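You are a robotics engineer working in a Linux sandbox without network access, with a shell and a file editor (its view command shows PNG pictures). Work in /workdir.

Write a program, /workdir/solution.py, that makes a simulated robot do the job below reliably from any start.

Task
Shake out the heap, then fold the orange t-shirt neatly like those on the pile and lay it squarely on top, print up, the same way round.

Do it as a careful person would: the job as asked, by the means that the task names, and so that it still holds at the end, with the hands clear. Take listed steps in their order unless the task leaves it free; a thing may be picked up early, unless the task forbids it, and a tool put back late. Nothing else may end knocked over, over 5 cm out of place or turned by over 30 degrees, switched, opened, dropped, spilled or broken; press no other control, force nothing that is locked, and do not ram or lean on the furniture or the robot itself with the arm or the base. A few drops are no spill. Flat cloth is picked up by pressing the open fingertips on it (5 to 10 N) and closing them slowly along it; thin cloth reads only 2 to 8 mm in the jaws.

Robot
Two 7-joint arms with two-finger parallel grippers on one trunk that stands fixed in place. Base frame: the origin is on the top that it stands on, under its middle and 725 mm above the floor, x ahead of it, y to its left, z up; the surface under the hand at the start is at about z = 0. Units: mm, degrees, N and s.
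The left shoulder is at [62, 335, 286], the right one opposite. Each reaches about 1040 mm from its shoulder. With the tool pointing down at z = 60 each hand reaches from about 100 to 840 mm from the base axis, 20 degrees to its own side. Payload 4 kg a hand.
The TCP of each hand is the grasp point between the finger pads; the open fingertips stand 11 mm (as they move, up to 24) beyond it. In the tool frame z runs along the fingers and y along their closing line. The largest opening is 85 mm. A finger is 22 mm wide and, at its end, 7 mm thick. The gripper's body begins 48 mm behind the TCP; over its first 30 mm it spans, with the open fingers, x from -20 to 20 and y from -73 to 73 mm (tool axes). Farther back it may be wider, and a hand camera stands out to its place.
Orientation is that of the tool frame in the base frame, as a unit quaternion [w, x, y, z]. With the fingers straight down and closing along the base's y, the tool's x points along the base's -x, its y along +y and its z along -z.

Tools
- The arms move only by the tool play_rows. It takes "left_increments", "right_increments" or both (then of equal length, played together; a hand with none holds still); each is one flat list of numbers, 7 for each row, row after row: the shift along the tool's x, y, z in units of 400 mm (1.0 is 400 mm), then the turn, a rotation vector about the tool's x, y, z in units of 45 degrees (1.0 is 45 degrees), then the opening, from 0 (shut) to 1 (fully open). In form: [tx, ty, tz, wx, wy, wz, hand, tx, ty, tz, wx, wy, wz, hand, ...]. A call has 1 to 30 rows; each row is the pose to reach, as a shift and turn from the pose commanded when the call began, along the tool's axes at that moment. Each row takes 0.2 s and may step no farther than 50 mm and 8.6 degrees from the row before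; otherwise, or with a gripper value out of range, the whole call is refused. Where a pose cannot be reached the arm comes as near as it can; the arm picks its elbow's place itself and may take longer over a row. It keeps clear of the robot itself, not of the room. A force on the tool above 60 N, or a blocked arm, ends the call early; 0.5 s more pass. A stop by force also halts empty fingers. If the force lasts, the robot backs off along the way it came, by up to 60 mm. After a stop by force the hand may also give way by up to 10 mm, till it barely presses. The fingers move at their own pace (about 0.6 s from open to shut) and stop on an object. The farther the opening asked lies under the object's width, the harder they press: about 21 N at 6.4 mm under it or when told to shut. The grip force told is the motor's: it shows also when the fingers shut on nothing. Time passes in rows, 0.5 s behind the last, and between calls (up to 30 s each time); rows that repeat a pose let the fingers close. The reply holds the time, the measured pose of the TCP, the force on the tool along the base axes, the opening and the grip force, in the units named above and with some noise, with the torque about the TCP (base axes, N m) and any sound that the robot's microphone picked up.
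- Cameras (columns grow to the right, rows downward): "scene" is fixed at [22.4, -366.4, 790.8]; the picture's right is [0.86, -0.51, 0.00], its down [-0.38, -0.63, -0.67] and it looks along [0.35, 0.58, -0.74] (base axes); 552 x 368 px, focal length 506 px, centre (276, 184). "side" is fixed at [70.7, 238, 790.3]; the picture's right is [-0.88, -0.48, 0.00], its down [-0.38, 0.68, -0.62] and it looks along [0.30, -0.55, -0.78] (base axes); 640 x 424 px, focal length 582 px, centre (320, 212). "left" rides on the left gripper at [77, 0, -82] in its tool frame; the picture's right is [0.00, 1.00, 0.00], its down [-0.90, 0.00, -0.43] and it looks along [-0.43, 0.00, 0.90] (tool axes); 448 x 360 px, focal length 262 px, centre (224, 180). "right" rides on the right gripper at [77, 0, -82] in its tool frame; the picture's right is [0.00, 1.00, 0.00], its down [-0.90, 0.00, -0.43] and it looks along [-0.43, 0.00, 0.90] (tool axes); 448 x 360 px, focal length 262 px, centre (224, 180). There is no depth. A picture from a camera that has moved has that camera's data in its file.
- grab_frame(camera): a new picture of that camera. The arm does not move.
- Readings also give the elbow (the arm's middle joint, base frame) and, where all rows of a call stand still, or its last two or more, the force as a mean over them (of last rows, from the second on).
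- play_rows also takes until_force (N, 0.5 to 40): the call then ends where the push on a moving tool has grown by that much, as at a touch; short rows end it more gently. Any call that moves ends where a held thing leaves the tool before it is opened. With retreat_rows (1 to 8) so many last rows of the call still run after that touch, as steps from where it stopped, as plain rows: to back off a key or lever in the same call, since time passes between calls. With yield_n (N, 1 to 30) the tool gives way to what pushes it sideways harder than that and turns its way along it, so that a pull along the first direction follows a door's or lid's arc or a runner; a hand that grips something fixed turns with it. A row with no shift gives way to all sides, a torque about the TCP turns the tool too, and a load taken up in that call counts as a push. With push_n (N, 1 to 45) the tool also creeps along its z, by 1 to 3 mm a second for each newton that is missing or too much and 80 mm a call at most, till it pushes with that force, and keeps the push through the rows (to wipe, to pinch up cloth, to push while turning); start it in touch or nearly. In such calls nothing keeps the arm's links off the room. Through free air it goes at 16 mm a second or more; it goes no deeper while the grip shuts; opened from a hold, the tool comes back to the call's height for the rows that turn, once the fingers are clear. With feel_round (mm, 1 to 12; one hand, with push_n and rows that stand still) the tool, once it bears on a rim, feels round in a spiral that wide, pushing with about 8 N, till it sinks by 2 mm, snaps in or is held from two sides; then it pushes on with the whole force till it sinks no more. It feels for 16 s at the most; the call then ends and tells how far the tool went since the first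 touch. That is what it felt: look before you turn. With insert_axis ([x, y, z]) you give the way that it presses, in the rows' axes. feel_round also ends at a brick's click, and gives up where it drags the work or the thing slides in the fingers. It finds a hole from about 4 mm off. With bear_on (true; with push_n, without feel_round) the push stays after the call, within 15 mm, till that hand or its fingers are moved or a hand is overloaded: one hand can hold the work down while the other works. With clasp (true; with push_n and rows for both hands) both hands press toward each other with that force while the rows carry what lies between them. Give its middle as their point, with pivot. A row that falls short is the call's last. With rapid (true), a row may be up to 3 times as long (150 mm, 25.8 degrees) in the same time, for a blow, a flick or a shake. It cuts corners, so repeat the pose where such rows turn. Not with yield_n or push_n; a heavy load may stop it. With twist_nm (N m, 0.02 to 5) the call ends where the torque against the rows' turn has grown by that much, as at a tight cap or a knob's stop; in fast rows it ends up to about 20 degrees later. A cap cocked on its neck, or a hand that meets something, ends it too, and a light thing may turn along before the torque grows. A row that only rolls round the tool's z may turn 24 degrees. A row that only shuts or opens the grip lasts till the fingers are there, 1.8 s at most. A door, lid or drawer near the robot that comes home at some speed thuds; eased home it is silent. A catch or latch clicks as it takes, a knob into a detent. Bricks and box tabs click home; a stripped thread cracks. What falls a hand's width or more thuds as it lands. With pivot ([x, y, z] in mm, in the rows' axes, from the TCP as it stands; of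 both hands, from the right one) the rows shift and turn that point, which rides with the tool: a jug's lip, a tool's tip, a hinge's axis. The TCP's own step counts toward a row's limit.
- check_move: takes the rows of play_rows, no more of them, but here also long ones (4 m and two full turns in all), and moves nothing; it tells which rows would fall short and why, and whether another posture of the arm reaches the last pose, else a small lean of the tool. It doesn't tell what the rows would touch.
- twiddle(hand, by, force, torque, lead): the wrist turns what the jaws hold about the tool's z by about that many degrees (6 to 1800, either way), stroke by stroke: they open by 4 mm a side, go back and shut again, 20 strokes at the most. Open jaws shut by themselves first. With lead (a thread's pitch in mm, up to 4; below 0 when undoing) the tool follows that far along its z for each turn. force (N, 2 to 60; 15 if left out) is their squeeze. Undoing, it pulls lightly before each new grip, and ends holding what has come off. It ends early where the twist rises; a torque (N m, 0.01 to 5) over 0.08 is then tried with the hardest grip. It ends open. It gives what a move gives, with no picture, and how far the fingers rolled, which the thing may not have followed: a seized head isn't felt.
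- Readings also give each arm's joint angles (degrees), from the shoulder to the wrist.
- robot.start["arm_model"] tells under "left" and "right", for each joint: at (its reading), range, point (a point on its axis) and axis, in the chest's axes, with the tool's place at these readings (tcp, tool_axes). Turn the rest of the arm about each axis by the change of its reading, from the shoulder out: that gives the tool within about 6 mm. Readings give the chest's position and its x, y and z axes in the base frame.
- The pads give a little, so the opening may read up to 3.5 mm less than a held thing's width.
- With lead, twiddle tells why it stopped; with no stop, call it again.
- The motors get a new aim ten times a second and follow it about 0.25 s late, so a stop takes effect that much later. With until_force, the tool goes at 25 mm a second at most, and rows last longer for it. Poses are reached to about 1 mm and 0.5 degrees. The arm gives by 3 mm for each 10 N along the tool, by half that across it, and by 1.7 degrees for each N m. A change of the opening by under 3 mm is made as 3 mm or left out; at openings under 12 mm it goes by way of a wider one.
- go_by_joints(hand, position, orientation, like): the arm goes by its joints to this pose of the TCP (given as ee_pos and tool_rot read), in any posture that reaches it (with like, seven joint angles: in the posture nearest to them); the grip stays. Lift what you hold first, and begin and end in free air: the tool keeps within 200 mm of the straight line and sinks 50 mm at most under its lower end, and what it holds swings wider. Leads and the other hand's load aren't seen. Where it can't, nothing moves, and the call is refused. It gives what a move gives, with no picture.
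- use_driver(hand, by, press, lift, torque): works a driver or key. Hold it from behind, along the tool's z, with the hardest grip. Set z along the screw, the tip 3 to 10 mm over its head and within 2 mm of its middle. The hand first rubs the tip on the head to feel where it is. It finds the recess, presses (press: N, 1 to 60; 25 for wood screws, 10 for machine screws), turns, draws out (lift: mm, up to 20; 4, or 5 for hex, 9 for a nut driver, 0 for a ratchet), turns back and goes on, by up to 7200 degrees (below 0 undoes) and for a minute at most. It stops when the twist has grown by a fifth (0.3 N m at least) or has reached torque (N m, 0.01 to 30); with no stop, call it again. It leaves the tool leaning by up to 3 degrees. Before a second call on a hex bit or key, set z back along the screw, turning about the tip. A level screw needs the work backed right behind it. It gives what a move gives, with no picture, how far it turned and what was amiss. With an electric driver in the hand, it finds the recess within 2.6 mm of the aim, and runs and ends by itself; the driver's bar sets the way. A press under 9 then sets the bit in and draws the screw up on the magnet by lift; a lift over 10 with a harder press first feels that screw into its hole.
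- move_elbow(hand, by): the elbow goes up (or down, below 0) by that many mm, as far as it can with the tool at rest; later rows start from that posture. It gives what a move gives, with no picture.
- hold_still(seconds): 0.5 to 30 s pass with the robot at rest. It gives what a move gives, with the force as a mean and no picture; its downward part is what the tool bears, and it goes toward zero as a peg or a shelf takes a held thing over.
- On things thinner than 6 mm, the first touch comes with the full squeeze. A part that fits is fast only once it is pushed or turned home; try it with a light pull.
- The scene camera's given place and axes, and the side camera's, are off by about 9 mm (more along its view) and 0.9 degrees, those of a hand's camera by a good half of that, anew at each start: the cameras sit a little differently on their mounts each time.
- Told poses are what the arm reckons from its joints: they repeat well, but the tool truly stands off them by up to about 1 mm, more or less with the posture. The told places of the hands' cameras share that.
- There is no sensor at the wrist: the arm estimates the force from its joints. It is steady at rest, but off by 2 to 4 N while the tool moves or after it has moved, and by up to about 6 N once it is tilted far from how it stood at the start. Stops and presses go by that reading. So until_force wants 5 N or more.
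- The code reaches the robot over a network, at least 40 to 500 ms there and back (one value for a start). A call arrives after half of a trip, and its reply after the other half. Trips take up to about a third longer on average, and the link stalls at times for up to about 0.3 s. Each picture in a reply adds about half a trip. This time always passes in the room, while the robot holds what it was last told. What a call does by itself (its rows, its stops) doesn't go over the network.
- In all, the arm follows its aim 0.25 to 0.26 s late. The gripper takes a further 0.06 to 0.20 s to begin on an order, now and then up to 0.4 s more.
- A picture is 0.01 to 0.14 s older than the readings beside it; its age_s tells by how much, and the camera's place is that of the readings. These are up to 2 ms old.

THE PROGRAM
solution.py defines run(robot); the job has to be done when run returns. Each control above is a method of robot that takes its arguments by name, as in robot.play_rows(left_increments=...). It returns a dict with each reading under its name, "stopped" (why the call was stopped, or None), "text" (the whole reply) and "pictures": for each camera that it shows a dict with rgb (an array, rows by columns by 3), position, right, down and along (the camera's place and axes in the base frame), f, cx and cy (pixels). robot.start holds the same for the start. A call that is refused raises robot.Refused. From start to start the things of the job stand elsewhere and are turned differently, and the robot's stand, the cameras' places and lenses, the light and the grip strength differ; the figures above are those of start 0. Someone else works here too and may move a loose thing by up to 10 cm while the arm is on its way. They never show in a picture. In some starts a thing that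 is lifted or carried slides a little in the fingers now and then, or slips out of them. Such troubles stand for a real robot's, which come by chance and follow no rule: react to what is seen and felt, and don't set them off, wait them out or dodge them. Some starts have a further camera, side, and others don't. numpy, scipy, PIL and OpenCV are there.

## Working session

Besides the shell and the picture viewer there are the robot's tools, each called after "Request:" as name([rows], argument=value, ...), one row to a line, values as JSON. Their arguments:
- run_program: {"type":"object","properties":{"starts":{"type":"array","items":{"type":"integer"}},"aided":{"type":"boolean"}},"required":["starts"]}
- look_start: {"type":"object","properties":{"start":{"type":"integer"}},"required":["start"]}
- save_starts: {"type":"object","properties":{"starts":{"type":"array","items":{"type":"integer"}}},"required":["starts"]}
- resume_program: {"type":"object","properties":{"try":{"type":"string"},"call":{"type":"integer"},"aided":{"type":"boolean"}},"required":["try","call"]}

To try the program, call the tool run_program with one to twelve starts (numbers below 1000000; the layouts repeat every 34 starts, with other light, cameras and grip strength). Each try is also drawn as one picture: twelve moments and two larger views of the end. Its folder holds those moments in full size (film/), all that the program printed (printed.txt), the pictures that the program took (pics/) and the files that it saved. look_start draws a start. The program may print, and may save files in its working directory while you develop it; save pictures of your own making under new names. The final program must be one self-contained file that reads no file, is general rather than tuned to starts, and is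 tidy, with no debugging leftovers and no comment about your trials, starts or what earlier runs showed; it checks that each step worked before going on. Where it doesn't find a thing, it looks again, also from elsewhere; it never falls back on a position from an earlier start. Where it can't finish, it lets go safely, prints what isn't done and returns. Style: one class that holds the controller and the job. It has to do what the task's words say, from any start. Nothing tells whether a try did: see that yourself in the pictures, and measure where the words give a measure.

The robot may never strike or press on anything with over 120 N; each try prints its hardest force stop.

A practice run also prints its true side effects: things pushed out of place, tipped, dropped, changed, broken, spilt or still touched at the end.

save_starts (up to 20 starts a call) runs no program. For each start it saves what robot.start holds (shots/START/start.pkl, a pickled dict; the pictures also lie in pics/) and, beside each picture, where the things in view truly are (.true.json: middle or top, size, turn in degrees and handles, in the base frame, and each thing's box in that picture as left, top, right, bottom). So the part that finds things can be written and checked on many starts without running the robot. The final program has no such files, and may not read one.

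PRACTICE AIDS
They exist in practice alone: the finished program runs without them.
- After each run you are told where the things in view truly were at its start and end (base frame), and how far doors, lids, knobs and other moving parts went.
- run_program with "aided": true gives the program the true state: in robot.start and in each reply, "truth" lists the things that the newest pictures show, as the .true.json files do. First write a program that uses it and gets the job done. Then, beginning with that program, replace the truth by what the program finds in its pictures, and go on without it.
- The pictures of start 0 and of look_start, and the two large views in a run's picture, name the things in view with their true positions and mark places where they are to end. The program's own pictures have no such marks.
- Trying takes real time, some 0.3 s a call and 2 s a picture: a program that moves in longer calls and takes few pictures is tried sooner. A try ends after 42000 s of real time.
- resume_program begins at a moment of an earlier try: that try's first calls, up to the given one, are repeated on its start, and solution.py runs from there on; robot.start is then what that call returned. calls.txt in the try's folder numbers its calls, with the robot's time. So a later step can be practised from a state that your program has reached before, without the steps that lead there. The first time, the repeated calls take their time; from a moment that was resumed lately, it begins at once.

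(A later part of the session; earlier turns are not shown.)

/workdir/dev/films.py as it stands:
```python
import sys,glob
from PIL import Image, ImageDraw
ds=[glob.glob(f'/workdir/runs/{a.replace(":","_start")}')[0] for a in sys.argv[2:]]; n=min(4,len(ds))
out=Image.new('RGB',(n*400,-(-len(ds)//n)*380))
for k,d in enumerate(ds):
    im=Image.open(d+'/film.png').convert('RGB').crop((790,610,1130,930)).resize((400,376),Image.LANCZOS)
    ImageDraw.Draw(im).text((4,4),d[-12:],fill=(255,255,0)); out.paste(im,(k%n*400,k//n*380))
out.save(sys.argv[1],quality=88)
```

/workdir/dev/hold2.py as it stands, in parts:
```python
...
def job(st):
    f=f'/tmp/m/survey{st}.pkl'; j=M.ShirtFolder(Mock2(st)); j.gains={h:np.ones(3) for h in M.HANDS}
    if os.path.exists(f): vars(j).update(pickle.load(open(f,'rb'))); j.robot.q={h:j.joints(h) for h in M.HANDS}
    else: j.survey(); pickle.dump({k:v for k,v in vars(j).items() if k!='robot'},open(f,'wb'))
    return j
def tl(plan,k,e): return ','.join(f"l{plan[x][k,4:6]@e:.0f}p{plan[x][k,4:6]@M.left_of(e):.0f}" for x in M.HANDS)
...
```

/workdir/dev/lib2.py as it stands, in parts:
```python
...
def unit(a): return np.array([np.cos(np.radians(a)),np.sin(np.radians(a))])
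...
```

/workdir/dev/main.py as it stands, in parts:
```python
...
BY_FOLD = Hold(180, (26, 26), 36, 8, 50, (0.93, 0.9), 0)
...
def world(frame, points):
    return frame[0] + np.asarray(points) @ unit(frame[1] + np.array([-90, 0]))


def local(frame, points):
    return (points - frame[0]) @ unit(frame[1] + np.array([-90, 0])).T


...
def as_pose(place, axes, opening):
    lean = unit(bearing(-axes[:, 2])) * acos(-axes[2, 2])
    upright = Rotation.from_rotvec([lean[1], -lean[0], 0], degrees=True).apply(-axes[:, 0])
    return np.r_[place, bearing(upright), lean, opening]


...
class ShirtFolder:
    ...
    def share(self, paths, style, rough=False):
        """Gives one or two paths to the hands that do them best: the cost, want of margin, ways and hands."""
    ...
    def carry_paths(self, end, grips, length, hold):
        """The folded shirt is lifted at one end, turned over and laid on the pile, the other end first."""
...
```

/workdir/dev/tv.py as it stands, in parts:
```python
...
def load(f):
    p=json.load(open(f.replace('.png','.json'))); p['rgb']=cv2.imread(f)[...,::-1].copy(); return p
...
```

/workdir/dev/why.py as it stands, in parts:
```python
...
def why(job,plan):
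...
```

```bash
cd /workdir; cat > dev/hold3.py <<'E'
from hold2 import *
for st in map(int,sys.argv[1:]):
    j=job(st); P=j.pile; d=j.robot.duster; print(st,P[0].round(),round(P[1]),'duster',None if d is None else local(P,d).round().tolist())
    hold=M.BY_FOLD._replace(margins=(20,20))
    for short,aside in eval(os.environ['S']):
        j.pile=(world(P,(aside,short)),P[1])
        grips = np.array([(1, 0), (-1, 0)]) * (np.c_[list(hold.margins)] - hold.widths[1] * j.pile_size[0] / 2)
        paths = j.carry_paths((j.pile[0], j.pile[1] - hold.end), grips, j.pile_size[1], hold)
        c,w,plan,h=j.share([p[-5:] for p in paths],M.CARRYING); e=M.unit(j.pile[1]-hold.end)
        print('  ',short,aside,f'c{c:.0f} w{w:.0f}',h[0],tl(plan,2,e),'|',tl(plan,-3,e),why(j,plan),flush=True)
E
cd dev; (S='[(40,0),(60,0),(80,0),(110,0)]' OMP_NUM_THREADS=1 timeout 500 python3 hold3.py 3 1 > /tmp/h1.log 2>&1 &  S='[(180,0),(220,0),(260,0),(300,0),(340,0)]' OMP_NUM_THREADS=1 timeout 500 python3 hold3.py 23 21 > /tmp/h2.log 2>&1; wait); cut -c1-220 /tmp/h1.log /tmp/h2.log; cd ..; python3 dev/films.py /tmp/f.jpg 016:157 016:159; grep -E "study_pile|plan_carry|lies_neatly|take_back|^.*end" runs/016_start15[79]/log.txt | cut -c1-200
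```

```text
3 [ 102. -513.] 358 duster [[164.0, 259.0], [170.0, 339.0], [146.0, 368.0], [52.0, 381.0], [-15.0, 368.0], [-35.0, 343.0], [56.0, 260.0], [149.0, 242.0]]
   40 0 c67 w19 right l12p-25,l10p-0 | l-45p-17,l20p0 l:baser5@6/9=3 l:stretch0@0/9=3 l:miss22
   60 0 c41 w12 right l12p-31,l10p-0 | l-45p-19,l20p0 l:baser1@8/9=10 l:stretch0@8/9=12
   80 0 c21 w2 right l9p-35,l10p-0 | l-45p-22,l20p1 l:baser1@8/9=20 l:stretch0@8/9=20
   110 0 c15 w0 right l13p-34,l10p1 | l-35p-21,l20p2 
1 [ 148. -541.] 356 duster [[130.0, 218.0], [133.0, 297.0], [108.0, 326.0], [13.0, 335.0], [-53.0, 320.0], [-72.0, 294.0], [22.0, 215.0], [115.0, 200.0]]
   40 0 c15 w0 right l16p-37,l11p-2 | l-45p-30,l21p-0 
   60 0 c12 w0 right l12p-45,l11p0 | l-35p-27,l21p0 
   80 0 c10 w0 right l13p-42,l10p0 | l-25p-25,l20p0 
   110 0 c8 w0 right l10p-45,l10p0 | l-10p-23,l20p0 
23 [ -80. -524.] 0 duster [[112.0, 186.0], [121.0, 265.0], [97.0, 295.0], [4.0, 311.0], [-63.0, 300.0], [-84.0, 276.0], [4.0, 191.0], [96.0, 170.0]]
   180 0 c42 w7 left l-22p-61,l68p23 | l-45p-49,l44p8 apart@2.0=15
   220 0 c59 w17 right l13p-27,l10p0 | l-45p-18,l20p0 l:baser1@8/9=5 l:stretch0@8/9=5 l:miss17
   260 0 c18 w0 right l11p-39,l10p0 | l-45p-22,l20p0 
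   300 0 c16 w0 right l38p-59,l31p-1 | l-39p-29,l20p1 
   340 0 c10 w0 right l46p-35,l51p0 | l-14p-19,l20p-0 
21 [ -94. -648.] 16 duster [[155.0, 215.0], [185.0, 289.0], [171.0, 325.0], [86.0, 366.0], [18.0, 374.0], [-9.0, 357.0], [52.0, 250.0], [135.0, 204.0]]
   180 0 c221 w43 right l-12p-37,l20p-2 | l-45p-22,l27p-3 l:baser9@5/9=-21 l:stretch0@6/9=19
   220 0 c53 w15 right l-18p-44,l10p0 | l-45p-19,l20p0 l:baser8@8/9=7 l:stretch0@6/9=7
   260 0 c20 w1 right l-13p-36,l10p0 | l-45p-21,l20p0 
   300 0 c13 w0 right l10p-35,l10p0 | l-41p-21,l20p0 
   340 0 c10 w0 right l10p-34,l14p0 | l-28p-20,l20p0 
runs/016_start157/log.txt:[ 132  46.7] study_pile ([[-92, -649], 17], [186, 229], 45, 'T', False)
runs/016_start157/log.txt:[11113 784.9] study_pile ([[-88, -649], 16], [189, 228], 43, 'T', False)
runs/016_start157/log.txt:[11502 825.9] end  None
runs/016_start159/log.txt:[ 144  50.4] study_pile ([[-71, -531], 360], [188, 220], 48, 'T', False)
runs/016_start159/log.txt:[4109 306.2] play ['right hand out of reach, approached as far as the arm can: row 8 (row 8: joint 4 at its end (1 is at the shoulder); short by 1.0 mm and 0.0 degrees)']
runs/016_start159/log.txt:[6221 510.2] study_pile ([[-74, -525], 360], [185, 220], 48, 'T', False)
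runs/016_start159/log.txt:[6811 558.0] end  None
```

View /workdir/runs/016_start159/film.png

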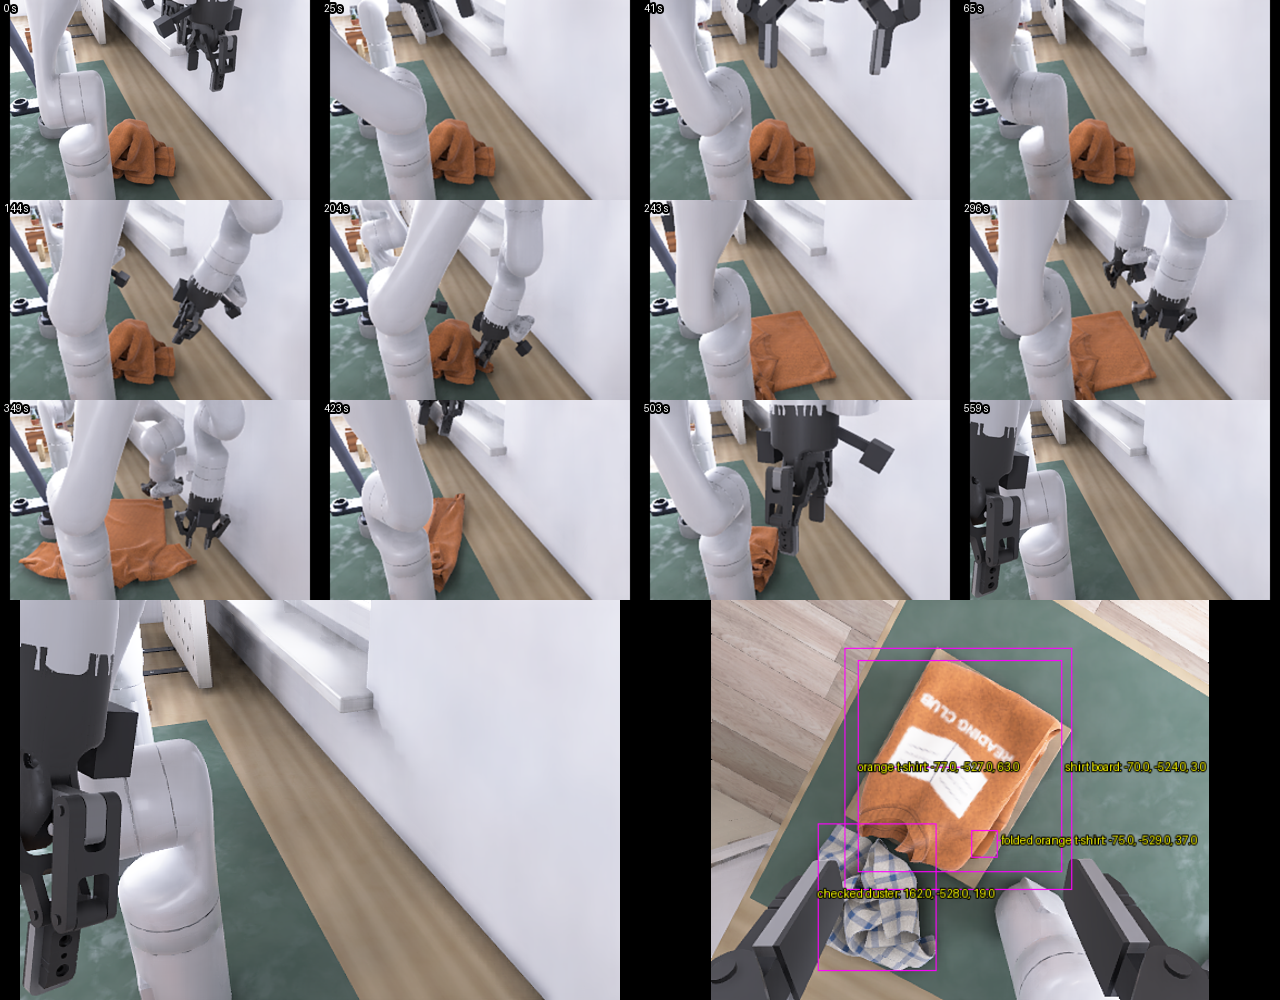

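```bash
cd /workdir; tail -22 runs/016_start159/log.txt | grep -v swing | cut -c1-230; grep -nE "^(CARRY|HOLDS|BALANC|ONE_|HALF|BY_)" runs/016_start159/solution.py; awk '/def carry_paths/,/# ---- where to fold/' runs/016_start159/solution.py; awk '/def try_holds/,/def packet/' runs/016_start159/solution.py;  awk '/def fold_up|def fold_down|def halve/,/def work/' runs/016_start159/solution.py | head -70; for d in runs/009_start21 runs/016_start157 runs/019_start173 runs/020_start*; do grep -H "plan_carry.*None" $d/log.txt | tail -1 | cut -c1-170; done
```

```text
[5763 426.9] corners [[-72, -3], [74, 2]]
[5768 426.9] route (['l', 'r', 'l', 'r'], 22)
[5938 465.5] pinch (True, 'want', 8, [(3.1, 29), (2.7, 27)], {'l': ([306, 73], 'l-5p8', 11), 'r': ([170, 127], 'l-4p13', 21)}, 100)
[6162 483.4] see_shirt #38 c106 area 38 print False 
[6162 483.4] route (['l', 'l', 'r'], 21)
[6221 510.2] study_pile ([[-74, -525], 360], [185, 220], 48, 'T', False)
[6221 510.2] corners [[-74, -2], [74, 2]]
[6365 534.6] pinch (True, 'want', 0, [(85.3, 360), (4.4, 30)], {'r': ([154, -76], 'l-10p0', 26)}, 119)
[6783 546.2] route (['r', 'l', 'r'], 53)
[6811 558.0] end  None
46:CARRYING = np.array([(0, 1, 0.5, 0), (-20, 20, 0, 0.15), (-30, 30, 0, 0.1), (-3, 2, 0, 0.5), (-80, 80, 0, 0.015),
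53:HALF_INSET, HALF_TIP, LONGER = 28, 6, 6
54:ONE_HAND = False
55:CARRY_INSET, CARRY_TIP, CARRY_DRAG, CARRY_LANDING, CARRY_TAUT, CARRY_IN = 30, 10, 55, 16, 3, 4
    def carry_paths(self, end, corners, length, inset):
        """The folded shirt is lifted at these places of its fold, turned over and laid on the pile, its collar first."""
        hang, top, level = length - corners[:, 1].mean() - inset / 2, length + CARRY_DRAG, self.pile_height
        goal = (world(self.pile, (0, -length / 2)), end[1] + wrap(self.pile[1] + 180 - end[1]))
        pivot = self.shoulder[self.carrier(self.pile[0])][:2]
        a, b = world(end, (0, 0.8 * hang)) - pivot, world(goal, (0, -top)) - pivot
        frames = [(pivot + (norm(a) + t * (norm(b) - norm(a))) * unit(bearing(a) + t * wrap(bearing(b) - bearing(a))),
                   end[1] + t * (goal[1] - end[1])) for t in (0, 0.25, 0.5, 0.75)]
        paths = []
        for corner in corners:
            x, last = corner[0] + np.sign(corner[0]) * CARRY_TAUT, corner[1] + inset / 2
            pick = self.laid_out(end, [self.edge_grip(corner, inset, CARRY_TIP), (x, 0.3 * hang, 0.5 * hang, 0, 0.25)])
            swing = [self.laid_out(frame, [(x, 0, hang + level + 30, 0, 0.6 + 0.1 * k)]) for k, frame in enumerate(frames)]
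            lay = self.laid_out(goal, [(x, -y, z + level, 0, stage) for y, z, stage in (
                (top, hang + 15, 1), (top - 10, hang - 8, 1), (top - 0.45 * (top - last), 0.6 * hang, 1.4),
                (last + 0.17 * hang, 0.28 * hang, 1.85), (last, CARRY_LANDING, 2))])
            paths.append(np.concatenate([pick, *swing, lay]))
        return paths

    # ---- where to fold
    def fold_up(self, frame):
        """Folds the lower end of the shirt up, so that the pile's length is left; tells whether it stays so."""
        rest = self.pile_size[1] + LONGER
        for attempt in range(5):
            y = local(frame, self.cloth)[:, 1]
            if np.ptp(y) < rest + 50 or attempt == 4:
                return np.ptp(y) < rest + 50
            corners = self.corners(frame)
            ends = np.c_[corners[:, 0] - corners[:, 0].mean(), 2 * (y.max() - rest - 12) - corners[:, 1]]
            self.turn_over([list(zip(world(frame, corners), world(frame, ends)))], HALF_INSET, HALF_TIP, 20, attempt)

    def stack(self, frame):
        """Lays the folded shirt on the pile; tells whether it got there, or came undone."""
        for attempt in range(4):
            x, y = local(frame, self.cloth).T
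            length = np.ptp(np.percentile(y, (1, 99.8)))
            if not self.is_oblong() or abs(length - self.pile_size[1]) > 40:
                return False
            self.study_pile(self.pile[0])
            end = (world(frame, (np.percentile(x, (3, 97)).mean(), np.percentile(y, 1))), frame[1])
            _, want, plan, grips = self.plan_carry(end, self.corners(end, 8 + CARRY_IN), length, CARRY_INSET + 2 * attempt)
            edges = {hand: (world(end, grip), unit(end[1])) for hand, grip in grips.items()}
            if self.pinch(plan, want, edges, attempt < 2, slack=50) and self.lay({hand: plan[hand] for hand in grips}, turn_back=True):
                return True
            self.see_shirt(self.cloth, 12)
        return False

    def inspect(self):
        """Checks that the shirt lies print up within the pile's edges."""
        picture, = self.look_at({self.carrier(self.pile[0]): np.r_[self.pile[0], self.pile_top]}, 380)
        seen = self.printed_patch(picture, self.pile_top + 20, self.pile[0])
        if seen is None or np.percentile(self.off_pile(seen[0]), 99.8) > 25:
            raise RuntimeError("the shirt doesn't lie squarely on the pile")

    def work(self):
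runs/019_start173/log.txt:[5011 345.5] plan_carry (0, [(140, None, 0), (140, None, 0), (140, None, 0), (140, None, 0)], 'size', [191, 218])
runs/020_start234/log.txt:[4132 270.2] plan_carry (0, 180, None, 'size', [212, 228])
```

```bash
cd /workdir; L=""; for d in runs/0{09,12,13,14,15,16,19,20,21}_*; do [ -f $d/log.txt ] || continue; l=$(grep -E "pinch \(True" $d/log.txt | tail -1); n=$(echo "$l" | grep -oE "'[lr]': " | wc -l); if [ "$n" = 1 ]; then echo "$d $(echo $l | cut -c14-150)"; fi; done
```

```text
runs/009_start0 pinch (True, 'want', 0, [83.6, 4.0], {'r': ([248, 18], 0, 49)})
runs/009_start10 pinch (True, 'want', 0, [85.1, 5.3], {'r': ([329, 106], 1, 33)})
runs/009_start14 pinch (True, 'want', 1, [85.1, 4.6], {'r': ([261, 4], 0, 51)})
runs/009_start3 pinch (True, 'want', 1, [85.3, 4.9], {'r': ([361, -156], 1, 50)})
runs/009_start32 pinch (True, 'want', 0, [85.2, 3.7], {'r': ([312, 3], 0, 50)})
runs/009_start4 pinch (True, 'want', 0, [85.1, 4.3], {'r': ([321, -138], 0, 20)})
runs/009_start5 pinch (True, 'want', 0, [4.8, 85.2], {'l': ([359, 192], 1, 34)})
runs/009_start6 pinch (True, 'want', 0, [85.0, 6.2], {'r': ([315, -125], 0, 49)})
runs/009_start8 pinch (True, 'want', 0, [84.7, 4.6], {'r': ([293, -101], 0, 50)})
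runs/009_start9 pinch (True, 'want', 0, [85.2, 4.4], {'r': ([246, -128], 2, 50)})
runs/016_start137 pinch (True, 'want', 0, [(85.1, 361), (7.2, 27)], {'r': ([330, -30], 'l-10p2', 27)}, 100)
runs/016_start157  pinch (True, 'want', 0, [(85.2, 360), (7.8, 33)], {'r': ([176, -72], 'l-10p0', 25)}, 186)
runs/016_start159 pinch (True, 'want', 0, [(85.3, 360), (4.4, 30)], {'r': ([154, -76], 'l-10p0', 26)}, 119)
runs/019_start173 pinch (True, 'want', 0, [(84.7, 360), (8.5, 30)], {'r': ([417, -130], 'l-10p0', 25)}, 100)
runs/019_start176 pinch (True, 'want', 0, [(85.2, 360), (1.6, 28)], {'r': ([516, -261], 'l-10p0', 24)}, 99)
runs/019_start183 pinch (True, 'want', 0, [(85.3, 360), (1.3, 28)], {'r': ([374, -215], 'l-0p5', 25)}, 120)
```

```bash
cd /workdir; python3 dev/films.py /tmp/f.jpg 016:137 016:157 016:159 019:173 019:176 019:183 009:0 009:10; python3 - <<'E'
import pickle,sys,numpy as np
sys.path.insert(0,'/workdir/dev')
from main import *
for r in ('016_start137','016_start157','016_start159','019_start173','020_start234'):
    C=pickle.load(open(f'/workdir/runs/{r}/calls.pkl','rb')); ks=[i for i,c in enumerate(C) if 'push_n' in c[1]]
    k=ks[-1] if '234' not in r else ks[5]; print(r,k)
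    for c in C[k:k+4]:
        q=c[2]; A=Rotation.from_quat(np.roll(q['right_tool_rot'],-1)).as_matrix(); print('   ',c[0],len(c[1].get('right_increments',[]))//7,np.round(as_pose(q['right_ee_pos'],A,0)),q['right_grip_width'],q['stopped'])
E
awk '/def plan_carry/,/def packet/' runs/016_start159/solution.py | head -24
```

```text
016_start137 99
    play_rows 11 [ 323.   -6.   27. -157.    5.   -9.    0.] 7.2 None
    play_rows 30 [ 423. -393.  310. -113.  -23.  -19.    0.] 4.4 None
    play_rows 17 [  41. -529.   87.  -94.  -25.   -7.    0.] 4.4 None
    play_rows 4 [  24. -534.  194.  -93.  -25.   -7.    0.] 26.4 None
016_start157 185
    play_rows 11 [170. -94.  33. 161.   3.   9.   0.] 7.8 None
    play_rows 30 [  33. -617.  240.  106.   20.    6.    0.] 6.5 None
    play_rows 10 [-189. -679.   86.  106.  -24.   -7.    0.] 4.3 None
    play_rows 4 [-207. -684.  193.  105.  -24.   -7.    0.] 26.4 None
016_start159 118
    play_rows 11 [144. -97.  30. 156.   4.   9.   0.] 4.4 None
    play_rows 30 [ -20. -525.  193.   90.   11.    1.    0.] 4.0 None
    play_rows 7 [-180. -526.   80.   90.  -26.   -1.    0.] 4.0 None
    play_rows 4 [-197. -526.  187.   90.  -26.   -1.    0.] 26.0 None
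019_start173 99
    play_rows 11 [ 395. -135.   30.  103.    9.    3.    0.] 8.5 None
    play_rows 30 [  44. -566.  133.  128.  -18.  -14.    0.] 4.4 None
    play_rows 2 [  13. -592.   85.  127.  -20.  -15.    0.] 4.8 None
    play_rows 4 [  -1. -602.  192.  127.  -20.  -15.    0.] 25.5 None
020_start234 88
    play_rows 11 [308. -39.  27.  82.  10.  -2.   0.] 5.5 None
    play_rows 30 [ 466. -368.  207.  154.    1.    1.    0.] 3.1 None
    play_rows 7 [ 385. -527.   85.  153.  -12.  -25.    0.] 3.1 None
    play_rows 4 [ 376. -543.  192.  153.  -12.  -25.    0.] 26.5 None
    def plan_carry(self, end, corners, length, inset, rough=False):
        """Carries by both corners, or with one hand by the middle: the cost, want of margin, ways and hand -> grip."""
        best = (np.inf,)
        for grips, extra in ((corners, 1000 * ONE_HAND), (np.array([(0, corners[:, 1].mean())]), 20)):
            if extra < best[0]:
                _, want, plan, hands = self.share(self.carry_paths(end, grips, length, inset), CARRYING, rough)
                best = min(best, (dear(want) + extra, want, plan, dict(zip(hands, grips))), key=lambda item: item[0])
        return best

    def folding_costs(self, frame):
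        """Step by step, what it costs the arms to lay a shirt on this frame, to fold it and to stack it."""
        (hem, _), (sleeve, level), (_, length) = PATTERN[[1, 4, -1]] * self.pile_size
        width, crease = HEM_WIDTH * self.pile_size[0], length - self.pile_size[1]
        grips = np.array([(-1, 0), (1, 0)]) * (width / 2 - 10)
        yield self.plan_carry((world(frame, (0, crease)), frame[1]), grips, self.pile_size[1], CARRY_INSET, True)[0]
        folds = [[((side * x, y), (side * (width - x), y)) for x, y in ((hem, 25), (sleeve, level))] for side in (-1, 1)]
        for moves in folds + [zip(grips, grips + [0, 2 * crease])]:
            yield dear(self.share([self.fold_path(*world(frame, move), INSET, 5, 15, 2) for move in moves], FOLDING, True)[1])
        yield self.relay_cost(frame, frame)

    def laying_outline(self):
        """The room that the shirt takes while it is laid flat, and the fingers beside it while it is folded."""
        outline = self.pattern()
        collar, hem = outline[:, 1] > 1.6 * self.pile_size[1], (outline[:, 1] == 0) & (np.abs(outline[:, 0]) < 0.55 * self.pile_size[0])
```

View /tmp/f.jpg

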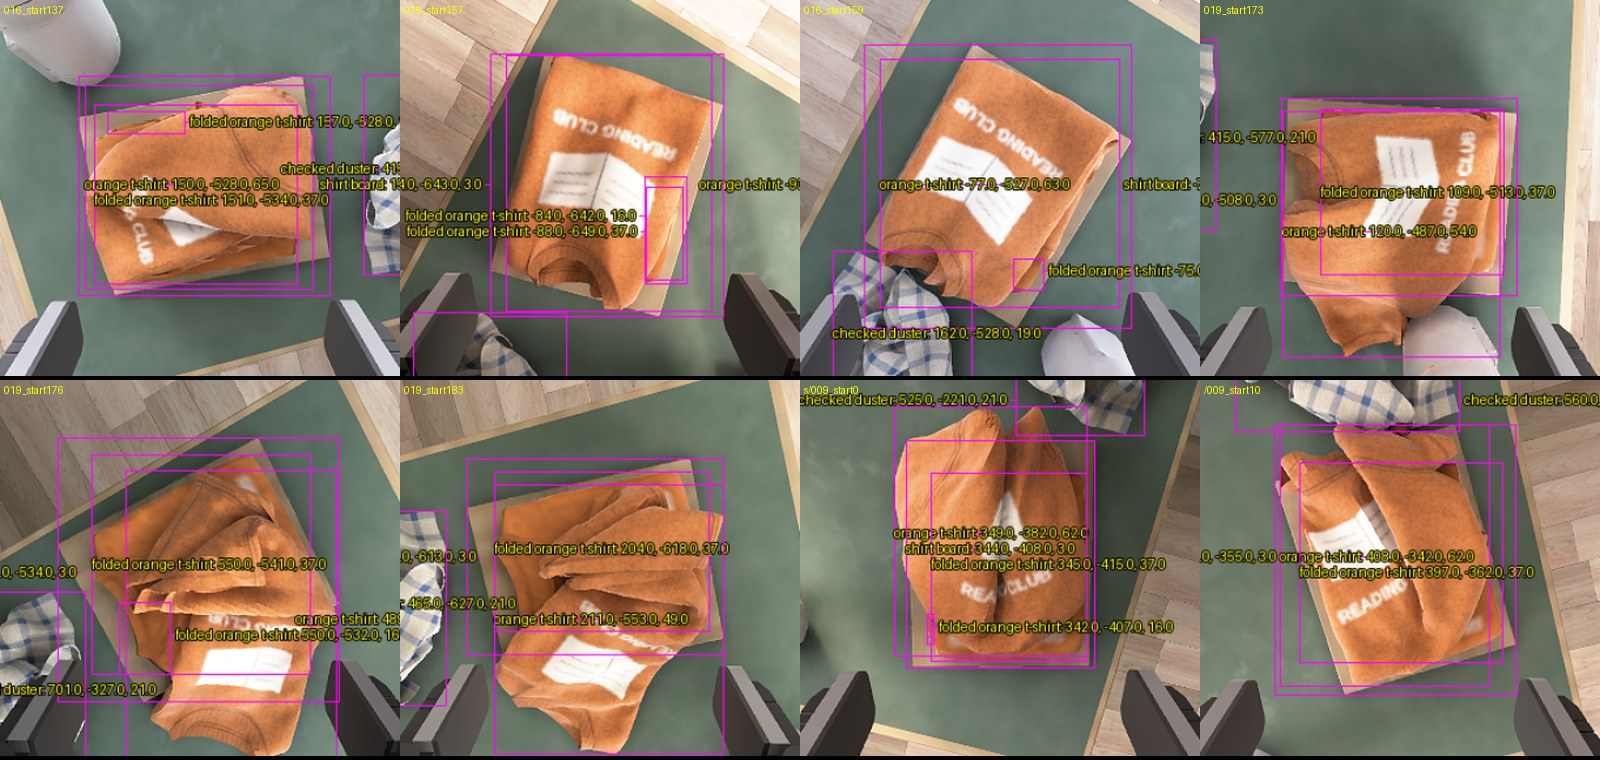

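```bash
cd /workdir; for d in runs/021_*; do echo "$d $(head -1 $d/log.txt | grep -oE "'POST': [0-9]")"; grep -E "shot [0-9]|stroke|pat " $d/log.txt | cut -c14-175; done | head -60; awk '/^def extra/{n++} n>=2' runs/021_start262/solution.py | awk '/def (pat|stroke|after|post)/{p=1} p' | head -70
```

```text
runs/021_start239 'POST': 1
runs/021_start249 'POST': 1
shot 0 ([-109, -111], [109, 120], [-9, -16]) T own[[291, -345], [452, -384], [402, -377], [438, -442]] neck[377, -344, 49] open0.3 top84.0
stroke 0 ('right',)
shot 1 ([-110, -111], [104, 120], [-9, -16]) T own[[291, -345], [451, -383], [402, -377], [438, -442]] neck[377, -344, 49] open0.3 top84.0
stroke 0 ('right',)
shot 2 ([-108, -111], [108, 119], [-6, -16]) T own[[293, -348], [454, -385], [405, -379], [441, -444]] neck[381, -345, 49] open0.3 top84.0
runs/021_start250 'POST': 1
shot 0 ([-115, -105], [105, 120], [-5, -12]) T own[[407, -352], [575, -457], [486, -432], [466, -374]] neck[517, -391, 48] open0.31 top85.0
stroke 0 ('right',)
shot 1 ([-97, -106], [112, 121], [2, -12]) T own[[413, -355], [581, -464], [493, -438], [472, -378]] neck[525, -398, 48] open0.31 top85.0
stroke 0 ('right',)
shot 2 ([-106, -109], [102, 118], [-8, -15]) T own[[409, -354], [569, -456], [484, -433], [462, -374]] neck[515, -392, 48] open0.31 top85.0
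runs/021_start254 'POST': 2
shot 0 ([-105, -104], [100, 119], [-11, -17]) T own[[364, -275], [486, -395], [361, -359], [456, -398]] neck[441, -340, 49] open0.27 top85.0
stroke 0 ('right',)
shot 1 ([-101, -104], [102, 122], [-4, -16]) T own[[364, -277], [490, -397], [365, -361], [461, -401]] neck[450, -345, 49] open0.27 top84.0
runs/021_start256 'POST': 1
shot 0 ([-93, -103], [107, 119], [-13, -4]) T own[[421, -329], [472, -412], [464, -372], [428, -439]] neck[454, -339, 46] open0.28 top84.0
stroke 0 ('right',)
shot 1 ([-93, -102], [105, 120], [-13, -4]) T own[[421, -329], [472, -412], [465, -372], [428, -439]] neck[454, -338, 45] open0.27 top84.0
runs/021_start258 'POST': 3
runs/021_start260 'POST': 1
shot 0 ([-113, -112], [113, 129], [-2, -14]) T own[[248, -455], [250, -662], [232, -554], [244, -561]] neck[279, -585, 46] open0.32 top82.0
stroke 0 ('right',)
shot 1 ([-88, -115], [128, 126], [13, -18]) T own[[248, -460], [243, -676], [229, -568], [241, -575]] neck[275, -602, 46] open0.33 top81.0
stroke 0 ('right',)
shot 2 ([-108, -116], [111, 125], [-1, -18]) T own[[246, -454], [244, -662], [228, -553], [240, -560]] neck[275, -585, 46] open0.32 top81.0
runs/021_start262 'POST': 3
shot 0 ([-118, -107], [118, 126], [-8, -11]) T own[[279, -299], [437, -444], [366, -370], [337, -343]] neck[384, -344, 46] open0.33 top80.0
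stroke 0 ('right',)
shot 1 ([-116, -108], [121, 126], [-3, -9]) T own[[283, -299], [434, -445], [370, -373], [345, -341]] neck[391, -348, 45] open0.33 top80.0
runs/021_start266 'POST': 1
shot 0 ([-99, -105], [108, 128], [11, 16]) T own[[309, -284], [445, -385], [341, -335], [373, -285]] neck[435, -326, 29] open0.32 top83.0
stroke 0 ('right',)
shot 1 ([-109, -105], [104, 130], [10, 16]) T own[[309, -284], [444, -385], [340, -334], [373, -285]] neck[435, -326, 29] open0.31 top83.0
stroke 0 ('left',)
shot 2 ([-103, -105], [109, 128], [13, 16]) T own[[311, -283], [446, -387], [343, -335], [375, -286]] neck[437, -329, 27] open0.31 top83.0
runs/021_start267 'POST': 1
shot 0 ([-92, -107], [85, 114], [-4, -7]) T own[[396, -324], [459, -389], [346, -356], [438, -429]] neck[444, -337, 49] open0.25 top87.0
stroke 0 ('right',)
shot 1 ([-92, -107], [85, 114], [-4, -8]) T own[[396, -324], [459, -389], [346, -356], [438, -429]] neck[444, -337, 49] open0.25 top87.0
runs/021_start268 'POST': 2
shot 0 ([-117, -113], [135, 124], [-12, -13]) T own[[362, -314], [539, -403], [543, -366], [469, -344]] neck[471, -323, 48] open0.34 top81.0
stroke 0 ('right',)
shot 1 ([-113, -112], [127, 124], [0, -11]) T own[[368, -309], [548, -408], [554, -370], [480, -350]] neck[484, -328, 48] open0.34 top81.0
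runs/021_start271 'POST': 2
shot 0 ([-93, -105], [92, 120], [-7, -2]) T own[[428, -311], [485, -404], [437, -397], [436, -446]] neck[484, -339, 48] open0.27 top84.0
stroke 0 ('right',)
shot 1 ([-95, -104], [91, 122], [-3, 0]) T own[[431, -310], [488, -404], [438, -399], [439, -446]] neck[490, -341, 42] open0.27 top84.0
    def stroke(rows):
        _, want, plan, hands = job.share([job.laid_out(job.pile, rows)], UPRIGHT)
        say('stroke', R(want), hands)
        if want < 15:
            job.travel(plan); way = plan[hands[0]]; way[:, 6] = rows[0][5]
            job.move({hands[0]: way[1:2]}); job.move({hands[0]: way[2:]}, 14)
    def after():
        r = neat(); seen = shot(0)
        if seen is None or not POST: return True
        x = local(job.pile, seen[0])[:, 0]; z = job.pile_height; off = local(job.pile, seen[1]).mean(0)[0]
        if POST == 1:
            first = 1 if x.max() > -x.min() else -1
            for k, s in enumerate((first, -first)):
                if (s * x).max() > 96 or k == 0:
                    stroke([(s * a, 55, b, 0, 1, 60) for a, b in ((142, z - 2), (125, z - 2), (98, z - 2), (120, z + 5))]); seen = shot(k + 1) or seen
                    x = local(job.pile, seen[0])[:, 0]
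        else:
            d = -np.sign(off) * max(15, 1.6 * abs(off))
            stroke([(off + a, 45, b, 90, 1, 60) for a, b in ((0, z + 30), (0, z - 1 + 3 * (POST - 2)), (d, z - 1 + 3 * (POST - 2)), (d, z + 30))]); shot(1)
        return True
    job.lies_neatly = after
VARIANTS.update({250: V(FILM=1, POST=1), 254: V(inset=15, POST=2), 256: V(tip=5, POST=1), 258: V(drag=85, POST=3), 266: V(drag=30, FILM=1, POST=1), 271: V(inset=15, tip=5, POST=2),
    249: V(HEM_SHORT=14, POST=1), 262: V(HALT=(3, -2), POST=3), 267: V(widths=(0.88, 0.8), POST=1), 268: V(lean=-15, POST=2), 239: V(FILM=1, POST=1), 260: V(POST=1)})
```

```bash
cd /workdir; ls; ls dev; wc -l solution.py; cmp solution.py dev/final_a.py && echo same; ls runs | tail -20; nproc
```

```text
__pycache__
dev
pics
runs
shots
solution.py
start0
__pycache__
allfp.sh
allmock.sh
build.sh
cls.py
clv.py
colours.py
core.py
core2.py
cv.py
ed.py
ends.py
ends2.py
ends3.py
films.py
fin.py
final_a.py
fl.py
fp.py
hold.py
hold2.py
hold3.py
hv.py
kin.py
lay.py
lib.py
lib2.py
list.py
list2.py
list3.py
m_scene0.jpg
m_scene1.jpg
m_scene2.jpg
m_side0.jpg
m_side1.jpg
m_side2.jpg
main.py
main_009.py
main_012.py
main_013.py
main_015.py
main_016.py
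main_017.py
main_020.py
main_021.py
main_022.py
mock.py
mock2.py
mont.py
mos.py
neck.py
o0.jpg
o1.jpg
o2.jpg
ortho.py
pdata.py
pick.py
piles.json
pinches.py
place.py
ptest.py
pv.py
replay.py
scat.py
score.py
shots.py
skew.py
solution_022_devbuild.py
sp.py
spv.py
stages.py
sum.sh
sym.py
t.jpg
t024.py
t2.jpg
t_kin.py
tc.py
tile.py
tilts.py
tv.py
variants.py
variants0.py
w22.py
wall.py
wc.npz
why.py
wrap.py
wv.py
1330 solution.py
same
022_start290
022_start292
022_start296
022_start298
022_start300
022_start302
022_start303
022_start305
024_start308
024_start309
024_start310
024_start311
024_start312
024_start313
024_start314
024_start315
024_start316
024_start317
024_start318
024_start319
2
```

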